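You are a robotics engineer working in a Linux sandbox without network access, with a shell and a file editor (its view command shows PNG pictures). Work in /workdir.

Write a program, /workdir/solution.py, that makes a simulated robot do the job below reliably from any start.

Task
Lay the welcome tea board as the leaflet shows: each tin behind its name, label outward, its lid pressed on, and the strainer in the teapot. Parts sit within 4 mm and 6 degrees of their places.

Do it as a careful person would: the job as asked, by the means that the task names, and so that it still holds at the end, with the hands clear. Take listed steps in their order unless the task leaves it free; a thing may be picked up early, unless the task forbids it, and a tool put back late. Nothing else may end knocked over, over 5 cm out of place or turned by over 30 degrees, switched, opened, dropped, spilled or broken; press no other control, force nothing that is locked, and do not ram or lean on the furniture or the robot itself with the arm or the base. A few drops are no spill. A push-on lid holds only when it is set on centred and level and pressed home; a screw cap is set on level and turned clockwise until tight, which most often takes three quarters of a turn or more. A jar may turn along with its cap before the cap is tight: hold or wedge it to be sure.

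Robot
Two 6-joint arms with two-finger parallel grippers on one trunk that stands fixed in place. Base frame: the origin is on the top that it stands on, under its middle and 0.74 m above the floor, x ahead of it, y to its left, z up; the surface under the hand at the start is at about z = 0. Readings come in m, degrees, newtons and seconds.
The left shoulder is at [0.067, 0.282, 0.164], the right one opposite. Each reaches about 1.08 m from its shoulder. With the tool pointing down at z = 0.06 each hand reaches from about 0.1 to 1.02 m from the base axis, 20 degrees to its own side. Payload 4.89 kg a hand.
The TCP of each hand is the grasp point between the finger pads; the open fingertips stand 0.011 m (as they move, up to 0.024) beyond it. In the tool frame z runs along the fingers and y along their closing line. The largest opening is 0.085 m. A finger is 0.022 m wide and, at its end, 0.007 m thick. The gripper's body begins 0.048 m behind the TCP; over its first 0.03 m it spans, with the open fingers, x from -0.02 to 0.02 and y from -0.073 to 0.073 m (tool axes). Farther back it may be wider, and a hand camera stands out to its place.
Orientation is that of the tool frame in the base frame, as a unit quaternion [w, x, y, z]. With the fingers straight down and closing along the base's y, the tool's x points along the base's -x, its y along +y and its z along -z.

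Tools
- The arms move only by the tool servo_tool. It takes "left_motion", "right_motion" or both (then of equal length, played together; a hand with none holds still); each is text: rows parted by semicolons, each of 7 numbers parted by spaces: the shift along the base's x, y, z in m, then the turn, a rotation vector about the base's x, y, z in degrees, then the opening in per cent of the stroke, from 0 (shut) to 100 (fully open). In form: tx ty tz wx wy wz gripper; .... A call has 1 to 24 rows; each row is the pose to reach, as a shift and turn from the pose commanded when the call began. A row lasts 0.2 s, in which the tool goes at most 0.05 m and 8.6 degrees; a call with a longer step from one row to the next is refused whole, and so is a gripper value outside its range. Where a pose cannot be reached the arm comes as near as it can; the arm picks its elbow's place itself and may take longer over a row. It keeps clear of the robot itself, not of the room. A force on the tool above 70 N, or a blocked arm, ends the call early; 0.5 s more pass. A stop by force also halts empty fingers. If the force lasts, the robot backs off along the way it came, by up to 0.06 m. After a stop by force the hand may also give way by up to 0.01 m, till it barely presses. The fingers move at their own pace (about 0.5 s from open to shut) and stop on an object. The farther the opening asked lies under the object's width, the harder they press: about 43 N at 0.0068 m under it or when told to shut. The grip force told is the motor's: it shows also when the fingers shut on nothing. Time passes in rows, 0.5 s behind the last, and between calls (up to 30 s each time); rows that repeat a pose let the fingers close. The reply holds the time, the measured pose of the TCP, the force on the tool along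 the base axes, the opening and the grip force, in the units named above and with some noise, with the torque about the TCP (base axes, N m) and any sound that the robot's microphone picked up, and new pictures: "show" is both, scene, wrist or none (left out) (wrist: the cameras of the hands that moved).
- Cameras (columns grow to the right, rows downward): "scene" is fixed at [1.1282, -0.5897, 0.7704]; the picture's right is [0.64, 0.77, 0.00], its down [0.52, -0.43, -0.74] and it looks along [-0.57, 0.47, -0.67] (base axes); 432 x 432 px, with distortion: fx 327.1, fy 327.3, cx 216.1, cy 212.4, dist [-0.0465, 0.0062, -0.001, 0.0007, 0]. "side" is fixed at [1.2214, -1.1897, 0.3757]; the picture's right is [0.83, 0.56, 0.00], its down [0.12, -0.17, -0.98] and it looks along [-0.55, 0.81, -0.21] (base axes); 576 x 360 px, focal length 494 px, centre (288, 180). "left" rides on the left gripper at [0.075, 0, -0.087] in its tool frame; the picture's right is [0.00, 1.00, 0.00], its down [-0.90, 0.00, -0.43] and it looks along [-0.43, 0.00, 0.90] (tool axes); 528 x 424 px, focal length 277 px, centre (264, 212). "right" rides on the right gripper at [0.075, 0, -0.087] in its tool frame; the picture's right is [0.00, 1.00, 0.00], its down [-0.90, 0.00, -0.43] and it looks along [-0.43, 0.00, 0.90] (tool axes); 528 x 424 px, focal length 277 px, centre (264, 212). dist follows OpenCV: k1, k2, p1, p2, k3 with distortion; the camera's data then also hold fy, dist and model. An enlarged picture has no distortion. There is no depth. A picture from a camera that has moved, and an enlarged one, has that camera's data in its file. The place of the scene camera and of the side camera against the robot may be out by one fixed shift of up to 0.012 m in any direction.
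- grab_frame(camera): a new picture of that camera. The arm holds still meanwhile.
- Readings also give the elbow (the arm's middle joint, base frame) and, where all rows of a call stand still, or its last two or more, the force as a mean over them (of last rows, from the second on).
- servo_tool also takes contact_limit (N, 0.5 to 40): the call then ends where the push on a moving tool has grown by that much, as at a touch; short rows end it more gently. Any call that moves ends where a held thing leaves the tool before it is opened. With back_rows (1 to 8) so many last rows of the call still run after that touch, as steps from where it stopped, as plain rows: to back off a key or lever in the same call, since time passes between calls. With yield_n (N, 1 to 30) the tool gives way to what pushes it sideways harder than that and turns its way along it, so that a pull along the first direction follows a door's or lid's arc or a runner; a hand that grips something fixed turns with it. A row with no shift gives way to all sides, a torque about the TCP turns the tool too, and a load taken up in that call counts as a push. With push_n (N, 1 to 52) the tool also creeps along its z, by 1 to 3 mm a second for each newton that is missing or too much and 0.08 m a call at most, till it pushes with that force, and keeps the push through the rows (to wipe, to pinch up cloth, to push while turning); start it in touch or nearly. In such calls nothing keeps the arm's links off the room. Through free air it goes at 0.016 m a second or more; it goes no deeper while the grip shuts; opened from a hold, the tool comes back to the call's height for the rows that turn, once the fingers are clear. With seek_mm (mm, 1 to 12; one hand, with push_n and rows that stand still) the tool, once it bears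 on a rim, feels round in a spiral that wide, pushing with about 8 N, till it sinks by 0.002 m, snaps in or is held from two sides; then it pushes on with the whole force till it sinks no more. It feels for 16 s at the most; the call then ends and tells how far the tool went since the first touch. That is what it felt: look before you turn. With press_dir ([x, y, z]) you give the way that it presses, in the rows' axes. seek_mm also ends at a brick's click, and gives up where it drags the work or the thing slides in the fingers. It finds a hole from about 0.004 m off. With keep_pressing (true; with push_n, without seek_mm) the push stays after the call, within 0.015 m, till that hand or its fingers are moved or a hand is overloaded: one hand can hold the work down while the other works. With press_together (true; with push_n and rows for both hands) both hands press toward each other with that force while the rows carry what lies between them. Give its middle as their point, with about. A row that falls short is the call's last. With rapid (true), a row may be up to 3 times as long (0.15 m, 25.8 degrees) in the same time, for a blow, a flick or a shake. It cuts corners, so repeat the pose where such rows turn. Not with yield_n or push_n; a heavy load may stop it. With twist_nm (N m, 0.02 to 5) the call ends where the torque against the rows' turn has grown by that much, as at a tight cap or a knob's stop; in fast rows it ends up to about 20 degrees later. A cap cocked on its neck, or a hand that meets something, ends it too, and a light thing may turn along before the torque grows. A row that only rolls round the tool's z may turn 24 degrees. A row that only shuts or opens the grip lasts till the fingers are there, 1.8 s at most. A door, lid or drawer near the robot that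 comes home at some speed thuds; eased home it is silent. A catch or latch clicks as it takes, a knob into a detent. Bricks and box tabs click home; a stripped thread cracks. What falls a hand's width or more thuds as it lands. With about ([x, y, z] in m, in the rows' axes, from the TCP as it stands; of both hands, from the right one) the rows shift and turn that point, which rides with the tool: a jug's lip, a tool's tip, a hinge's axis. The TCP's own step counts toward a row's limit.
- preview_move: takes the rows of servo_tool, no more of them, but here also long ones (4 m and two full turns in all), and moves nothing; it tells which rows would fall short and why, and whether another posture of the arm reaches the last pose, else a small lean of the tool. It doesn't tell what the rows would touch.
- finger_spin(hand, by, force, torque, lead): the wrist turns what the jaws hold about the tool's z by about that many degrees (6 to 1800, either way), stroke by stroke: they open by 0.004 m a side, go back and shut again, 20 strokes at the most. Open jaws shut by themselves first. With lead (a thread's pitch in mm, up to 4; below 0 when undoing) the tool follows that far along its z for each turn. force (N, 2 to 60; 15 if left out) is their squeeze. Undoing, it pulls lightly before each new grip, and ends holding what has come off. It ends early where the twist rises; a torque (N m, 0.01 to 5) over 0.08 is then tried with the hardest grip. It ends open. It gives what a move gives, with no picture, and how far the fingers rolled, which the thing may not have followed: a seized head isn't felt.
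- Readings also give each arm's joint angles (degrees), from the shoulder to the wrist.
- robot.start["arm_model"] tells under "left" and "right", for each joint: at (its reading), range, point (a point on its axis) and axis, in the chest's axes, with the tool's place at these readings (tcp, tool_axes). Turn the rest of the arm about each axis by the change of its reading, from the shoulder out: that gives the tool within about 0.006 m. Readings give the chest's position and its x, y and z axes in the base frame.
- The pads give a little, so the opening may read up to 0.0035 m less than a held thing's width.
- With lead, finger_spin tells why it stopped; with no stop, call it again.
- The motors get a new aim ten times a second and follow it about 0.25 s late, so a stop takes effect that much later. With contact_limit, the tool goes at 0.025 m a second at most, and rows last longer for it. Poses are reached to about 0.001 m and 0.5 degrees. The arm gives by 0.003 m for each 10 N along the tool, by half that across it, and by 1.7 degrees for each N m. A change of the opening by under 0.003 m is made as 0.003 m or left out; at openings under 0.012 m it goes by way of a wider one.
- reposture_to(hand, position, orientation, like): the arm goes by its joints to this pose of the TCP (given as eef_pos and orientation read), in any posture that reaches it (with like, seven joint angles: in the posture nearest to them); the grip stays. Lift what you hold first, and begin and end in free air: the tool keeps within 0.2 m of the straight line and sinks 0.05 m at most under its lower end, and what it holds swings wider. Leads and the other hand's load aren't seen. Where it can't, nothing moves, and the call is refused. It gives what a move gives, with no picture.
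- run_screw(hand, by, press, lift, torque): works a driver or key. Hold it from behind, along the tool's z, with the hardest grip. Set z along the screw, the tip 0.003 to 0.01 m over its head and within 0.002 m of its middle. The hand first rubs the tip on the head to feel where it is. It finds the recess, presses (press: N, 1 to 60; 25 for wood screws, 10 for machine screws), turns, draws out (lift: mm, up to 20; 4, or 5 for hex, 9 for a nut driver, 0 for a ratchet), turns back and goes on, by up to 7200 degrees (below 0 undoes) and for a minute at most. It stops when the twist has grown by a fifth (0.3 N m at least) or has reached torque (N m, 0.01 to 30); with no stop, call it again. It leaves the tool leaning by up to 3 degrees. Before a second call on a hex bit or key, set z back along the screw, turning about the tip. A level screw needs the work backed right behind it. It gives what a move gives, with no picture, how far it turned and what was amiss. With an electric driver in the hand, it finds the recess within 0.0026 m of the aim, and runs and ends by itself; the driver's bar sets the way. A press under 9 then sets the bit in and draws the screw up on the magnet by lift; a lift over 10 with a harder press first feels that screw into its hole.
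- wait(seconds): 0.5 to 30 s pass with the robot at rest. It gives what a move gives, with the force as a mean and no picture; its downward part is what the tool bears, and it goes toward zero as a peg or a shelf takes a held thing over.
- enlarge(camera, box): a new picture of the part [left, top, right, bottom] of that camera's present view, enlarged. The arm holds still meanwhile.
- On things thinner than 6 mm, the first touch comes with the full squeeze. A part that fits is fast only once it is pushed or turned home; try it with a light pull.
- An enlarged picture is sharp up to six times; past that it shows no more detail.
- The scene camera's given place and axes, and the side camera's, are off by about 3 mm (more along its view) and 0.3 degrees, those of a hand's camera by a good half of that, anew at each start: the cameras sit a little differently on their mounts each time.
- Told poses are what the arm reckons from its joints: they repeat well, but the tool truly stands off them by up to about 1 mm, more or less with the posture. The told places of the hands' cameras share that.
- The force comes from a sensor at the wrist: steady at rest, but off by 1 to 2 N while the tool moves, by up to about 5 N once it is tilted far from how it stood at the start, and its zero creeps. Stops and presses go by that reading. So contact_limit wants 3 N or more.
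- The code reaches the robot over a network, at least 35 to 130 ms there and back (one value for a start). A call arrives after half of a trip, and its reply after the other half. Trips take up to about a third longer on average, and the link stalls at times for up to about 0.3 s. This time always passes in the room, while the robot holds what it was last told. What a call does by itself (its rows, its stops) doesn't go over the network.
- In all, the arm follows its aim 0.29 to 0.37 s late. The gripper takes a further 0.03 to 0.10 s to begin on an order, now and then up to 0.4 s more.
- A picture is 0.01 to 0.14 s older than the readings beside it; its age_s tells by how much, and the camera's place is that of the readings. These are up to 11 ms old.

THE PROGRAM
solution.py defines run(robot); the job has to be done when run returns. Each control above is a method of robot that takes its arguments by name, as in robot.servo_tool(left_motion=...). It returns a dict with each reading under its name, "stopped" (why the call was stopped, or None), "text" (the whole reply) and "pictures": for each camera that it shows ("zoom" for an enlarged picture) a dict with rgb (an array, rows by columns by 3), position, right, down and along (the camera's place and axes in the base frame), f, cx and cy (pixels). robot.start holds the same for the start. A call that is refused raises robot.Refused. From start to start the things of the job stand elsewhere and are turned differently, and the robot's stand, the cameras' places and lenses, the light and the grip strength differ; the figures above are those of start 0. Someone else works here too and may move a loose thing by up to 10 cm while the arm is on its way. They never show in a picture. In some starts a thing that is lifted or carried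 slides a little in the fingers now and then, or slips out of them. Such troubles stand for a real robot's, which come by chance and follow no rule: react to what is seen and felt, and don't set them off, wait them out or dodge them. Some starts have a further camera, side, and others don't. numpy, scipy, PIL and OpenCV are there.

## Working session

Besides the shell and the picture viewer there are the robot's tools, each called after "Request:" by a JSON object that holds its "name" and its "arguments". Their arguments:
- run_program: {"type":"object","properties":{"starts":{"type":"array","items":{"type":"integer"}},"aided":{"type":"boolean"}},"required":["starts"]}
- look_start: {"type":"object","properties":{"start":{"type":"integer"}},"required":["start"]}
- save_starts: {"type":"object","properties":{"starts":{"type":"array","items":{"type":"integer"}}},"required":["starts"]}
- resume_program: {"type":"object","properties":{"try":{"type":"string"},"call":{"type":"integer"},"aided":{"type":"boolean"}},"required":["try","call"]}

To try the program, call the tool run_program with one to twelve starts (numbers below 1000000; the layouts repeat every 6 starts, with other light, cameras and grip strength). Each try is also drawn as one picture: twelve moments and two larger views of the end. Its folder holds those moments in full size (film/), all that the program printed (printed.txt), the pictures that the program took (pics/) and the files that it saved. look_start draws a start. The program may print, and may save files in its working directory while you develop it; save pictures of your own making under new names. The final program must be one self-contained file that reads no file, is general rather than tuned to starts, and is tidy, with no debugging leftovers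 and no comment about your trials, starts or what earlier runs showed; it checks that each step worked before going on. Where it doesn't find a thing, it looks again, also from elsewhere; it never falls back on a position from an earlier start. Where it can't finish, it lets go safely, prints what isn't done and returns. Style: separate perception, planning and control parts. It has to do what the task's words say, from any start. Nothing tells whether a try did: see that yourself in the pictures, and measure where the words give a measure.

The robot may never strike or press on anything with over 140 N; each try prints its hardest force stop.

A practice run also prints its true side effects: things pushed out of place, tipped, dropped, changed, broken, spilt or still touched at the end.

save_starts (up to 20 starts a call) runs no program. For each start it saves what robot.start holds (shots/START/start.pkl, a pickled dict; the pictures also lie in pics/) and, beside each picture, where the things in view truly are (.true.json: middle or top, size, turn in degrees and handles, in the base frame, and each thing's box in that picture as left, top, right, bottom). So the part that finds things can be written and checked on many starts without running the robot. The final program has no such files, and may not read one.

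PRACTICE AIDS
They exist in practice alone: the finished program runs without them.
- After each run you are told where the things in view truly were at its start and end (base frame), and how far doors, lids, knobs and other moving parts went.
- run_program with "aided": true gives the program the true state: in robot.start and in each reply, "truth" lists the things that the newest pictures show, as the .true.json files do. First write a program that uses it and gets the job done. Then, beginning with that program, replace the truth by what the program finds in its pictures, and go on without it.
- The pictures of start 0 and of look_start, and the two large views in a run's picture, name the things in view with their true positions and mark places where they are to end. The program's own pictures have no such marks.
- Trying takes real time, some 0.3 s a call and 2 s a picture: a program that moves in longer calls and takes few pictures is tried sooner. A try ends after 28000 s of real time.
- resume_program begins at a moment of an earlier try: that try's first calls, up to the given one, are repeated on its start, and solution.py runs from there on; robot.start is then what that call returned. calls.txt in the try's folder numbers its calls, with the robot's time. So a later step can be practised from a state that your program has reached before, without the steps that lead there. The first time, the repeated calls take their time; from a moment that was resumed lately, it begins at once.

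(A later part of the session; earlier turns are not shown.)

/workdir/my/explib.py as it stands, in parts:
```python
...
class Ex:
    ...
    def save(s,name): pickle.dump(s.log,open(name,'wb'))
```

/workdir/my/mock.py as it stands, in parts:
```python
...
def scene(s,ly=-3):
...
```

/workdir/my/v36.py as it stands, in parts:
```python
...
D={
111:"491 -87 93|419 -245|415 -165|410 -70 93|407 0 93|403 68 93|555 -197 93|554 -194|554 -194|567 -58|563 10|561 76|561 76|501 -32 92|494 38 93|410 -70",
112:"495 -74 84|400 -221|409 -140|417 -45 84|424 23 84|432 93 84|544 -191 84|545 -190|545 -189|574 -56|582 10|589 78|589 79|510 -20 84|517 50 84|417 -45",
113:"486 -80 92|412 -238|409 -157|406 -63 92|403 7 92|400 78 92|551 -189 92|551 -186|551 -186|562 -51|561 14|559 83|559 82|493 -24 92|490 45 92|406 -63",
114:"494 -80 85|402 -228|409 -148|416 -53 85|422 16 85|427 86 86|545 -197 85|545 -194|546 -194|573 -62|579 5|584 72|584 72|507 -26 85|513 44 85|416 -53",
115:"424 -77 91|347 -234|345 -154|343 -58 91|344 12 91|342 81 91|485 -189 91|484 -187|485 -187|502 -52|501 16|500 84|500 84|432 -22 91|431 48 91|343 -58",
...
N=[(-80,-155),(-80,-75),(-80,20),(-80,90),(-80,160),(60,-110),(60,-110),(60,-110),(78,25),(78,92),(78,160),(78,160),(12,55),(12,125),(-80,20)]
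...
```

View /workdir/my/end036.png

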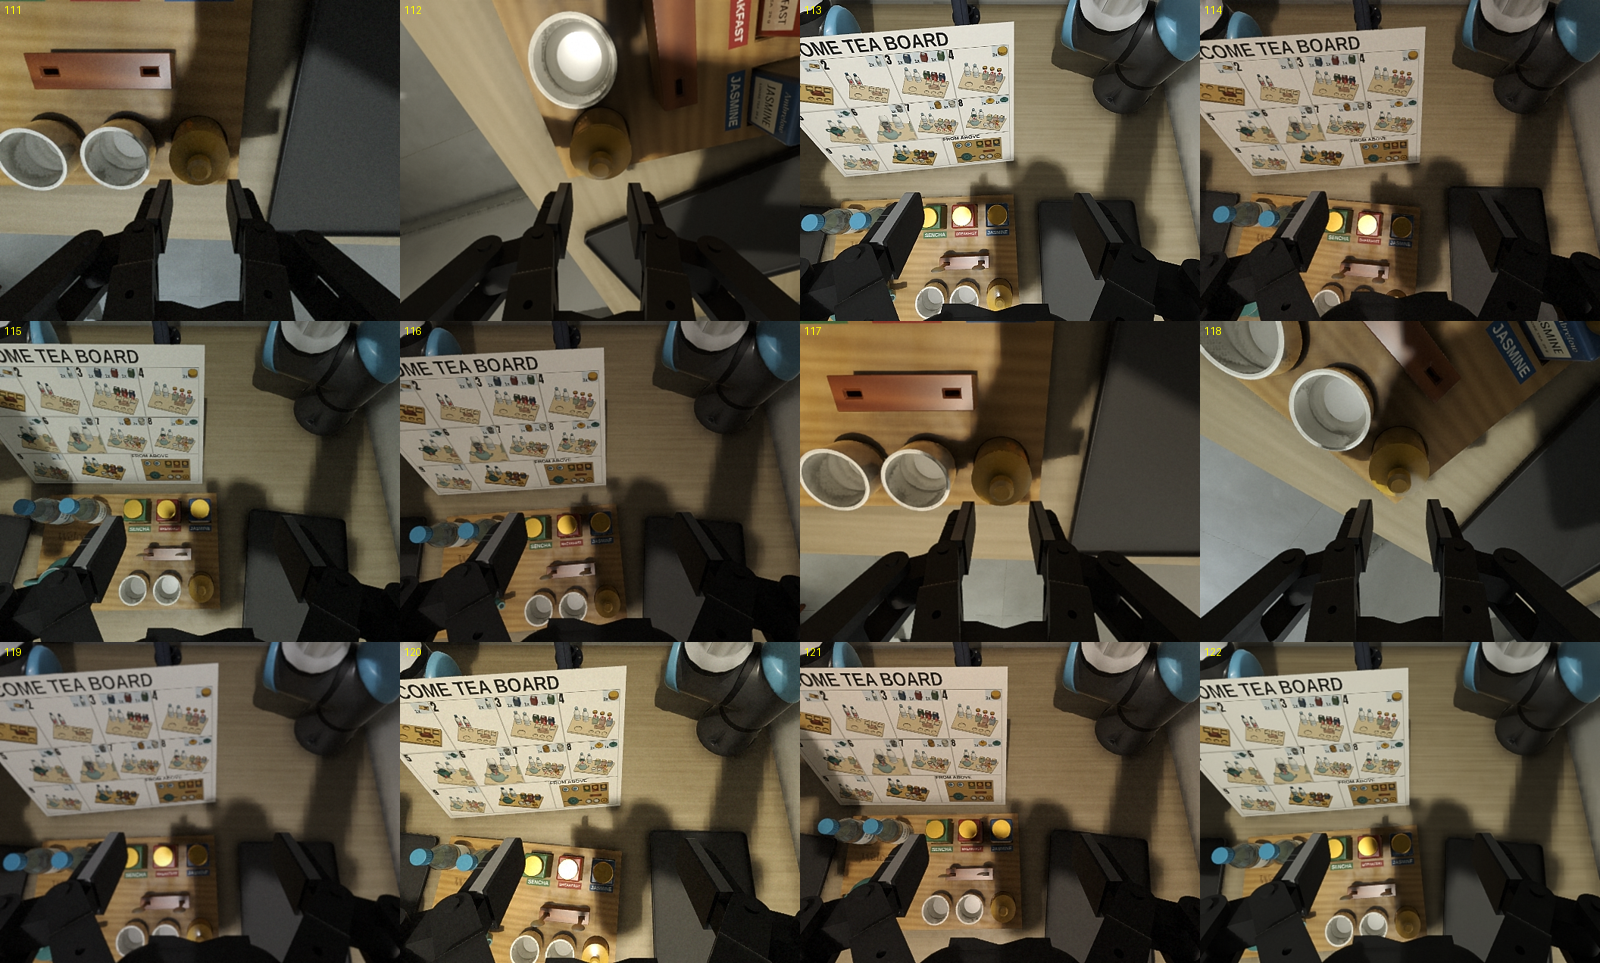

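```bash
cd /workdir; ls shots | head -30 | tr '\n' ' '; f=$(ls shots/2/pics/*scene.true.json 2>/dev/null | head -1); echo $f; python3 - <<'E'
import json,glob
for s in range(6):
    fs=glob.glob(f'/workdir/shots/{s}/**/*scene.true.json',recursive=True)
    if not fs: print(s,'none'); continue
    d=json.load(open(fs[0]))
    L=d if isinstance(d,list) else d.get('things',d)
    for t in L:
        if isinstance(t,dict) and any(k in t.get('name','') for k in ('board','spoon','teapot')):
            print(s,json.dumps(t)[:260])
E
for s in 111 116 118 122; do ls runs/036_start$s/pics/*.png | xargs -n1 basename | sort -n | tail -22 | tr '\n' ' '; echo; done
```

```text
0 1 10 11 2 3 4 5 6 7 8 9 shots/2/pics/000_scene.true.json
0 {"name": "bamboo tea board", "centre": [0.494, -0.08, 0.027], "size": [0.4, 0.25, 0.054], "yaw": 85.0, "tilt": 0, "foot_top_z": [0.0, 0.054], "box": [144, 173, 282, 265]}
0 {"name": "teapot", "centre": [0.517, -0.442, 0.047], "size": [0.16, 0.092, 0.082], "yaw": 84.0, "tilt": 0, "foot_top_z": [0.006, 0.088], "box": [91, 245, 144, 283]}
0 {"name": "teapot lid", "centre": [0.599, -0.523, 0.022], "size": [0.056, 0.056, 0.031], "yaw": 84.0, "tilt": 0, "foot_top_z": [0.006, 0.037], "box": [98, 298, 120, 317]}
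0 {"name": "sugar spoon", "centre": [0.604, -0.446, 0.064], "size": [0.023, 0.005, 0.112], "yaw": 84.0, "tilt": 2, "foot_top_z": [0.008, 0.12], "box": [125, 268, 136, 290]}
0 {"name": "sugar spoon", "centre": [0.611, -0.382, 0.064], "size": [0.023, 0.005, 0.112], "yaw": 84.0, "tilt": 2, "foot_top_z": [0.008, 0.12], "box": [148, 257, 158, 279]}
1 {"name": "bamboo tea board", "centre": [0.424, -0.077, 0.027], "size": [0.4, 0.25, 0.054], "yaw": 91.0, "tilt": 0, "foot_top_z": [0.0, 0.054], "box": [130, 143, 262, 246]}
1 {"name": "teapot", "centre": [0.515, -0.457, 0.047], "size": [0.16, 0.092, 0.082], "yaw": 82.0, "tilt": 0, "foot_top_z": [0.006, 0.088], "box": [96, 249, 146, 288]}
1 {"name": "teapot lid", "centre": [0.594, -0.54, 0.022], "size": [0.056, 0.056, 0.031], "yaw": 82.0, "tilt": 0, "foot_top_z": [0.006, 0.037], "box": [108, 304, 129, 325]}
1 {"name": "sugar spoon", "centre": [0.602, -0.464, 0.064], "size": [0.023, 0.005, 0.112], "yaw": 82.0, "tilt": 2, "foot_top_z": [0.008, 0.12], "box": [132, 280, 143, 296]}
1 {"name": "sugar spoon", "centre": [0.611, -0.4, 0.064], "size": [0.023, 0.005, 0.112], "yaw": 82.0, "tilt": 2, "foot_top_z": [0.008, 0.12], "box": [154, 266, 163, 283]}
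2 {"name": "bamboo tea board", "centre": [0.466, -0.071, 0.027], "size": [0.4, 0.25, 0.054], "yaw": 94.0, "tilt": 0, "foot_top_z": [0.0, 0.054], "box": [140, 181, 272, 264]}
2 {"name": "teapot", "centre": [0.537, -0.447, 0.047], "size": [0.16, 0.092, 0.082], "yaw": 93.0, "tilt": 0, "foot_top_z": [0.006, 0.088], "box": [90, 247, 142, 289]}
2 {"name": "teapot lid", "centre": [0.631, -0.514, 0.022], "size": [0.056, 0.056, 0.031], "yaw": 93.0, "tilt": 0, "foot_top_z": [0.006, 0.037], "box": [102, 303, 125, 322]}
2 {"name": "sugar spoon", "centre": [0.623, -0.437, 0.064], "size": [0.023, 0.005, 0.112], "yaw": 93.0, "tilt": 2, "foot_top_z": [0.008, 0.12], "box": [130, 266, 141, 291]}
2 {"name": "sugar spoon", "centre": [0.62, -0.373, 0.064], "size": [0.023, 0.005, 0.112], "yaw": 93.0, "tilt": 2, "foot_top_z": [0.008, 0.12], "box": [152, 253, 161, 279]}
3 {"name": "bamboo tea board", "centre": [0.491, -0.087, 0.027], "size": [0.4, 0.25, 0.054], "yaw": 93.0, "tilt": 0, "foot_top_z": [0.0, 0.054], "box": [142, 183, 273, 272]}
3 {"name": "teapot", "centre": [0.516, -0.449, 0.047], "size": [0.16, 0.092, 0.082], "yaw": 92.0, "tilt": 0, "foot_top_z": [0.006, 0.088], "box": [90, 247, 140, 286]}
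3 {"name": "teapot lid", "centre": [0.608, -0.517, 0.022], "size": [0.056, 0.056, 0.031], "yaw": 92.0, "tilt": 0, "foot_top_z": [0.006, 0.037], "box": [101, 301, 123, 320]}
3 {"name": "sugar spoon", "centre": [0.602, -0.441, 0.064], "size": [0.023, 0.005, 0.112], "yaw": 92.0, "tilt": 2, "foot_top_z": [0.008, 0.12], "box": [127, 267, 137, 290]}
3 {"name": "sugar spoon", "centre": [0.599, -0.377, 0.064], "size": [0.023, 0.005, 0.112], "yaw": 92.0, "tilt": 2, "foot_top_z": [0.008, 0.12], "box": [148, 254, 157, 278]}
4 {"name": "bamboo tea board", "centre": [0.495, -0.074, 0.027], "size": [0.4, 0.25, 0.054], "yaw": 84.0, "tilt": 0, "foot_top_z": [0.0, 0.054], "box": [139, 177, 293, 280]}
4 {"name": "teapot", "centre": [0.543, -0.423, 0.047], "size": [0.16, 0.092, 0.082], "yaw": 90.0, "tilt": 0, "foot_top_z": [0.006, 0.088], "box": [122, 262, 174, 319]}
4 {"name": "teapot lid", "centre": [0.633, -0.495, 0.022], "size": [0.056, 0.056, 0.031], "yaw": 90.0, "tilt": 0, "foot_top_z": [0.006, 0.037], "box": [146, 334, 175, 358]}
4 {"name": "sugar spoon", "centre": [0.629, -0.418, 0.064], "size": [0.023, 0.005, 0.112], "yaw": 90.0, "tilt": 2, "foot_top_z": [0.008, 0.12], "box": [178, 283, 185, 315]}
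4 {"name": "sugar spoon", "centre": [0.63, -0.354, 0.064], "size": [0.023, 0.005, 0.112], "yaw": 90.0, "tilt": 2, "foot_top_z": [0.008, 0.12], "box": [197, 265, 204, 296]}
5 {"name": "bamboo tea board", "centre": [0.486, -0.08, 0.027], "size": [0.4, 0.25, 0.054], "yaw": 92.0, "tilt": 0, "foot_top_z": [0.0, 0.054], "box": [133, 158, 271, 270]}
5 {"name": "teapot", "centre": [0.549, -0.44, 0.047], "size": [0.16, 0.092, 0.082], "yaw": 86.0, "tilt": 0, "foot_top_z": [0.006, 0.088], "box": [108, 262, 158, 311]}
5 {"name": "teapot lid", "centre": [0.634, -0.517, 0.022], "size": [0.056, 0.056, 0.031], "yaw": 86.0, "tilt": 0, "foot_top_z": [0.006, 0.037], "box": [126, 326, 150, 350]}
5 {"name": "sugar spoon", "centre": [0.635, -0.44, 0.064], "size": [0.023, 0.005, 0.112], "yaw": 86.0, "tilt": 2, "foot_top_z": [0.008, 0.12], "box": [153, 291, 162, 313]}
5 {"name": "sugar spoon", "centre": [0.64, -0.376, 0.064], "size": [0.023, 0.005, 0.112], "yaw": 86.0, "tilt": 2, "foot_top_z": [0.008, 0.12], "box": [173, 273, 182, 296]}
409_left.png 410_zoom.png 414_zoom.png 420_zoom.png 426_right.png 427_zoom.png 434_right.png 435_zoom.png 439_zoom.png 451_right.png 452_zoom.png 457_right.png 458_zoom.png 461_zoom.png 473_right.png 474_zoom.png 481_right.png 482_zoom.png 484_zoom.png 486_zoom.png 490_right.png 498_right.png 
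474_left.png 475_zoom.png 480_zoom.png 486_zoom.png 491_right.png 492_zoom.png 499_right.png 500_zoom.png 505_zoom.png 516_right.png 517_zoom.png 524_right.png 525_zoom.png 530_zoom.png 541_right.png 542_zoom.png 547_right.png 548_zoom.png 550_zoom.png 553_zoom.png 556_right.png 564_left.png 
397_left.png 398_zoom.png 402_zoom.png 409_zoom.png 414_right.png 415_zoom.png 420_right.png 421_zoom.png 424_zoom.png 435_right.png 436_zoom.png 442_right.png 443_zoom.png 446_zoom.png 458_right.png 459_zoom.png 464_right.png 465_zoom.png 467_zoom.png 470_zoom.png 473_right.png 481_right.png 
392_left.png 393_zoom.png 398_zoom.png 402_zoom.png 407_right.png 408_zoom.png 413_right.png 414_zoom.png 418_zoom.png 428_right.png 429_zoom.png 434_right.png 435_zoom.png 439_zoom.png 451_right.png 452_zoom.png 459_right.png 460_zoom.png 463_zoom.png 465_zoom.png 468_right.png 477_left.png 
```

```bash
cd /workdir/my; wc -l u[1-6].py; grep -il spoon u[1-6].py; sed -n '/^def run/,$p' ../solution.py; grep -n "def \|^class " src/g_job.py
```

```text
  13 u1.py
  18 u2.py
  17 u3.py
  17 u4.py
   5 u5.py
   7 u6.py
  77 total
def run(robot):
    undone = Job(robot).carry_out()
    print('not done: ' + ', '.join(undone) if undone else 'the tea board is laid')
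7:class Handler:
12:    def __init__(self, mover, lookout, scene):
15:    def move(self, part):
28:    def approach(self, part):
46:    def pick_up(self, arm, transfer):
71:    def set_in_place(self, arm, transfer):
76:        def tool_at(height, aside=(0, 0)):
94:    def take_aim(self, arm, transfer):
112:    def put_down(self, arm, pose):
127:    def release(arm, pose, carrier=None):
136:    def inspect(self, arm, part):
142:    def press_home(self, lid):
160:class Job:
166:    def __init__(self, robot):
174:    def prepare(self):
181:    def slide_leaflet(self, y, blocks):
202:    def lay_board(self):
209:    def next_part(self):
214:    def lay_parts(self):
220:    def attempt(self, step, *arguments):
231:    def advance(self, part):
252:    def recover(self, part):
258:    def free_hands(self):
265:    def restore_leaflet(self):
273:    def carry_out(self):
288:def run(robot):
```

```bash
cd /workdir; cat >> my/v36.py <<'E'
print('board pose fitted to the eight parts in tight recesses (both tries of a layout); signed offsets in the board frame')
P={s:[list(map(float,x.split())) for x in t.split('|')] for s,t in D.items()}
idx=[0,1,2,3,4,8,9,10]
for s in D:
    same=[k for k in D if k%6==s%6]
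    A=np.array([N[i] for k in same for i in idx],float);B=np.array([P[k][i+1][:2] for k in same for i in idx])
    a,b=A-A.mean(0),B-B.mean(0)
    th=np.arctan2((a[:,0]*b[:,1]-a[:,1]*b[:,0]).sum(),(a*b).sum());R=np.array([[np.cos(th),-np.sin(th)],[np.sin(th),np.cos(th)]])
    o=B.mean(0)-R@A.mean(0)
    loc=lambda i:(np.array(P[s][i+1][:2])-o)@R-N[i]
    print(s,'yaw %.2f'%(np.degrees(th)+90),'origin',np.round(o-P[s][0][:2],1),'pot',np.round(loc(5),1),'strainer',np.round(loc(6),1),'spoons',np.round(loc(12),1),np.round(loc(13),1))
E
python3 my/v36.py | tail -13; sed -n 7,160p my/src/g_job.py; cat my/u5.py my/u6.py
```

```text
board pose fitted to the eight parts in tight recesses (both tries of a layout); signed offsets in the board frame
111 yaw 92.74 origin [-0.4  0.2] pot [-1.  -3.2] strainer [-1.8 -0.1] spoons [ 1.  -0.8] [-2.7 -0.5]
112 yaw 84.21 origin [-0.1  0.3] pot [ 0.7 -1.7] strainer [ 1.6 -0.7] spoons [-2.4 -0. ] [-2.5  0.3]
113 yaw 92.16 origin [0.2 0.2] pot [ 0.7 -1.6] strainer [0.8 1.4] spoons [-3.1  0.5] [-3.5 -0.5]
114 yaw 85.20 origin [-0.2 -0.2] pot [ 0.8 -2.1] strainer [0.6 0.9] spoons [-3.4  0.1] [-3.3  0.4]
115 yaw 90.77 origin [ 0.2 -0.3] pot [-0.7 -2.5] strainer [-1.7 -0.5] spoons [-3.5  0.2] [-3.5  0.2]
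116 yaw 94.31 origin [-0.2 -0.4] pot [-0.1 -2.4] strainer [-1.8  0.7] spoons [-2.6  0.8] [-3.4  0.1]
117 yaw 92.74 origin [-0.4  0.2] pot [-0.9 -2.2] strainer [-1.8 -0.1] spoons [1.  0.2] [-2.7 -0.5]
118 yaw 84.21 origin [-0.1  0.3] pot [-0.2 -2.8] strainer [-1.5  0. ] spoons [-2.3 -1. ] [-3.5  0.2]
119 yaw 92.16 origin [0.2 0.2] pot [-0.4 -2.6] strainer [-1.2  0.5] spoons [-3.1 -0.5] [-1.4  0.4]
120 yaw 85.20 origin [-0.2 -0.2] pot [-0.2 -2.2] strainer [-0.4 -0.2] spoons [-2.5  1.2] [-2.3  0.5]
121 yaw 90.77 origin [ 0.2 -0.3] pot [ 0.3 -2.5] strainer [ 0.3 -0.5] spoons [-2.5  0.2] [-3.6 -0.8]
122 yaw 94.31 origin [-0.2 -0.4] pot [-0.1 -2.4] strainer [-0.9 -0.4] spoons [-2.7 -1.2] [-3.4  0.1]
class Handler:
    """Takes a part, carries it and sets it down, checking each step by sight or by touch."""
    SIDESTEPS = [(0, 0), (0, 0), (1.8, 0), (-1.8, 0), (0.9, 1.6), (-0.9, -1.6), (-0.9, 1.6),
                 (0.9, -1.6)]

    def __init__(self, mover, lookout, scene):
        self.mover, self.lookout, self.scene = mover, lookout, scene

    def move(self, part):
        """Bring a part to its place, or else make the move that lets it be taken better."""
        arm, transfer = self.approach(part)
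        self.pick_up(arm, transfer)
        if transfer.carrier is None:
            self.put_down(arm, transfer.target)
        else:
            self.set_in_place(arm, transfer)
        if transfer.carrier is None or not looks_down(arm.pose):
            self.lookout.examine(transfer.part)
        else:
            self.inspect(arm, transfer.part)

    def approach(self, part):
        """Bring an open hand over a part, and plan anew if the part has shifted meanwhile."""
        scene = self.scene
        for _ in range(3):
            transfer = plan_transfer(scene, part)
            arm, taken = self.mover.use(transfer.side), transfer.part
            arm.opening = transfer.grip.opening
            taken.tried_grasps += (transfer.tool_for(taken.pose),)
            self.mover.travel(arm, transfer.tool_over(taken.pose))
            watched = scene.holder if taken.carrier is scene.holder else taken
            if not scene.confirm(watched, [arm.look(watched.corners(22))], (12, 12, 0, 0, 0, 8),
                                 0.22 if taken.fallen else 0.35):
                scene.lose(watched)
                raise Trouble(f'the {taken.name} is not where it was')
            if math.dist(transfer.origin.p, taken.pose.p) < 5:
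                return arm, transfer
        raise Trouble(f'the {part.name} does not keep still')

    def pick_up(self, arm, transfer):
        part, grip = transfer.part, transfer.grip
        grasp = transfer.tool_for(part.pose)
        arm.settle(transfer.tool_over(part.pose))
        unladen = arm.weigh()
        if arm.feel(grasp, 6) and math.dist(arm.pose.p, grasp.p) > 4:
            raise Trouble(f'the fingers met something at the {part.name}')
        arm.grip()
        if not max(grip.width - 4.5, grip.width / 2) < arm.gap < grip.width + 2.5:
            raise Trouble(f'the fingers closed to {arm.gap:.0f} mm on the {part.name}')
        pose = (arm.pose @ transfer.hold).at_height(part.pose.p[2])
        if part.shape is not SPOON and not part.fallen:
            match = locate_gripped(grip, arm.look(part.corners(12)), pose, self.scene.blocks(part))
            if match.support < 0.25:
                raise Trouble(f'the {part.name} is not between the fingers')
            pose = match.pose
        transfer.hold = arm.pose.inverse() @ pose
        arm.load, part.snapped = transfer, False
        arm.feel(arm.pose.raised(35 if part.shape is SPOON else 15), 20)
        if arm.weigh() - unladen > grip.weight + 2.3:
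            arm.feel(grasp, 10)
            self.release(arm, pose)
            raise Trouble(f'something else comes up with the {part.name}')
        part.tried_grasps = ()

    def set_in_place(self, arm, transfer):
        """Lower the part into its place by feel; where it sits on a rim, lift it and aim again."""
        part = transfer.part
        depth, allowance = (3, 1.5) if part.snaps else (-12, part.entry / 2)

        def tool_at(height, aside=(0, 0)):
            tool = transfer.tool_for(transfer.target)
            return tool.shifted(turn(z=tool.yaw) @ (*aside, height))

        for aside in self.SIDESTEPS:
            self.mover.travel(arm, tool_at(part.entry + max(30, transfer.grip.overlap)))
            if looks_down(arm.pose) and not self.take_aim(arm, transfer):
                continue
            above = tool_at(part.entry + 6, aside)
            if arm.feel(above, 6):
                continue
            arm.settle(above)
            arm.feel(tool_at(depth, aside), 7, gentle=part.entry + 6 - depth)
            if arm.pose.p[2] - tool_at(max(depth, 0)).p[2] < allowance:
                self.release(arm, transfer.target, transfer.carrier)
                return
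        raise Trouble(f'the {part.name} does not go into its place')

    def take_aim(self, arm, transfer):
        """Measure the place and the part in the fingers; False if the hand had to go and look."""
        scene, part = self.scene, transfer.part
        view = self.lookout.follow_board(arm)
        if view is None:
            return False
        if part.support is not scene.board:
            if not scene.confirm(part.support, [view], (4, 4, 0, 0, 0, 3)):
                scene.lose(part.support)
                raise Trouble(f'the {part.support.name} is not where it was')
        corners = part.corners(8)
        view = arm.look(np.vstack([corners, corners - (0, 0, transfer.grip.overlap)]))
        match = locate_held(transfer.grip, view, transfer.hold)
        if match.support < (0.15 if part.shape is SPOON else 0.25):
            raise Trouble(f'the {part.name} is not to be seen in the hand')
        transfer.hold = view.tool.inverse() @ match.pose
        return True

    def put_down(self, arm, pose):
        """Carry the load over a pose, if that can be done, and lower it until it bears."""
        transfer = arm.load
        height = max(30, transfer.grip.overlap)
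        try:
            self.mover.travel(arm, transfer.tool_for(pose).raised(height))
        except Trouble:
            if arm.load is None:
                raise
        part = transfer.part
        drop = part.pose(part.shape.skin)[:, 2].min() - self.scene.level(part.middle) + 10
        arm.feel(arm.pose.raised(-drop), 5, gentle=40)
        self.release(arm, part.shape.resting(part.pose.R, self.scene.ground(part.middle)))

    @staticmethod
    def release(arm, pose, carrier=None):
        """Let go and lift the hand. Leaning fingers open wider, to pass up along the part."""
        transfer = arm.load
        transfer.part.put(pose, carrier)
        if not looks_down(arm.pose):
            arm.opening = min(arm.opening + 16, FULL_GAP)
        arm.let_go()
        arm.move(arm.pose.at_height(transfer.tool_over(pose).p[2]))

    def inspect(self, arm, part):
        self.lookout.follow_board(arm)
        spans = (5, 5, 4, 0, 0, part.shape.twist)
        if not self.scene.confirm(part, [arm.look(part.corners(20))], spans):
            self.lookout.examine(part)

    def press_home(self, lid):
        """Press on the lid's middle with shut fingers until it is heard to snap."""
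        arm = self.mover.active
        top = lid.pose((0, 0, lid.shape.height))
        touching = Pose(top + (0, 0, fingertip(0)), attitude(arm.pose.yaw))
        arm.opening = 0.0
        self.mover.travel(arm, touching.raised(20))
        for force in (30, 42):
            if not lid.snapped:
                arm.feel(touching.raised(-3), 3, gentle=15)
                arm.press(force)
                lid.snapped = arm.link.heard('snap')
        arm.opening = GRIPS[lid.name].opening
        arm.move(touching.raised(25))
        if not lid.snapped:
            raise Trouble(f'the {lid.name} was not heard to snap on')


class Job:
from lib import *
r=Run('031_start68')
g=[f for f in r.D['fits'] if f['shape']=='BOARD' and tuple(f['views'])==(13,)]
m=r.matcher(g[0])
for f in g: print(fmt(P_(f['pose'])),round(f['support'],3),round(m.evidence(P_(f['pose']))))
from lib import *
d='/workdir/runs/032_start85/pics/'
ims=[]
for n in '281_zoom 288_zoom 295_zoom 300_right 301_zoom 308_zoom 313_zoom 333_zoom 360_zoom 365_zoom 371_zoom 399_zoom 427_zoom 432_zoom 437_zoom 446_zoom'.split():
    im=cv2.imread(d+n+'.png')[...,::-1].copy(); im=(255*(im/255)**.7).astype('u1'); im=cv2.resize(im,(440,353))
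    cv2.putText(im,n,(4,16),0,.5,(255,255,0),1);ims.append(im)
sheet(ims,4,'z.png')
```

```bash
cd /workdir; python3 - <<'E'
import glob,os
from PIL import Image,ImageDraw
W=Image.new('RGB',(4*400,3*340))
for i,s in enumerate(range(111,123)):
    fs=sorted(glob.glob(f'/workdir/runs/036_start{s}/film/11_*.png'))
    im=Image.open(fs[-1]).convert('RGB');w,h=im.size
    im=im.crop((int(w*.28),int(h*.28),int(w*.72),int(h*.654))).resize((400,340),Image.LANCZOS);ImageDraw.Draw(im).text((4,4),f'{s} {w}x{h}',fill='yellow')
    W.paste(im,((i%4)*400,(i//4)*340))
W.save('/workdir/my/end036b.png')
E
```

```text
(no output)
```

View /workdir/my/end036b.png

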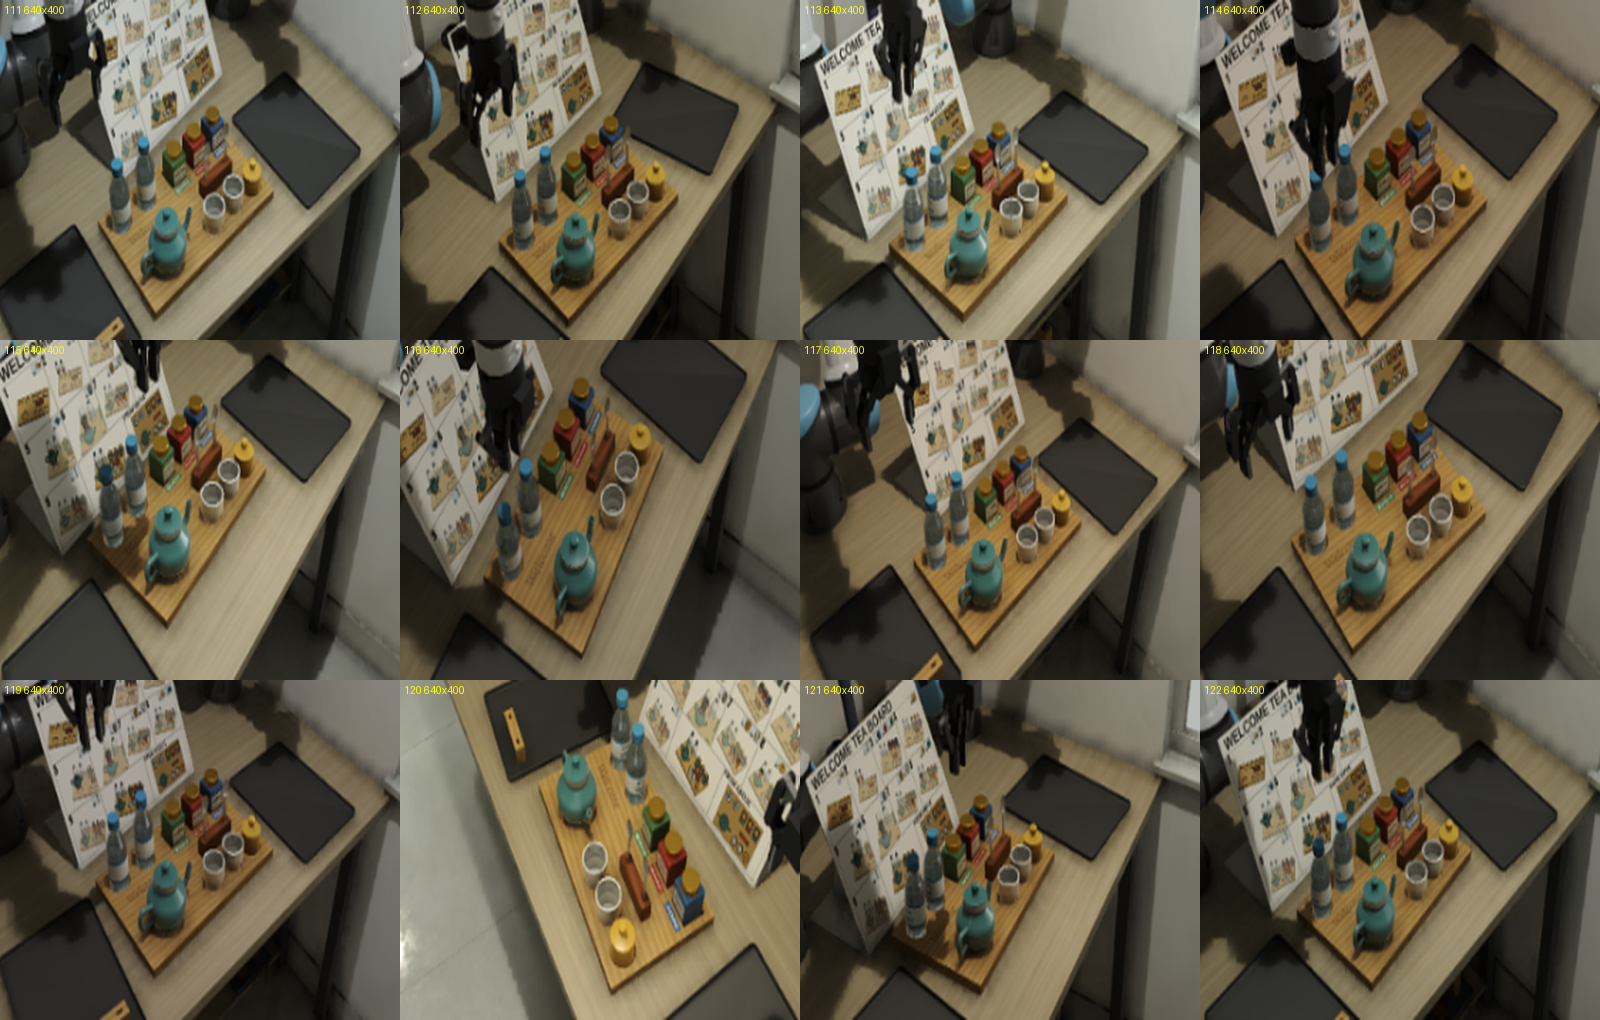

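```bash
cd /workdir; md5sum solution.py runs/036_start111/solution.py runs/036_start122/solution.py; cat runs/036_start*/printed.txt | sort | uniq -c; ps -p 12789 | tail -n +2 | wc -l
```

```text
594ed197ba46b68127c990724970a086  solution.py
594ed197ba46b68127c990724970a086  runs/036_start111/solution.py
594ed197ba46b68127c990724970a086  runs/036_start122/solution.py
     12 the tea board is laid
      1 trouble: the breakfast tin slipped out of the fingers
      1 trouble: the cup is not where it was
      1 trouble: the cup slipped out of the fingers
      2 trouble: the jasmine tin is not where it was
      1 trouble: the sugar jar slipped out of the fingers
      1 trouble: the tin lid is not where it was
0
```

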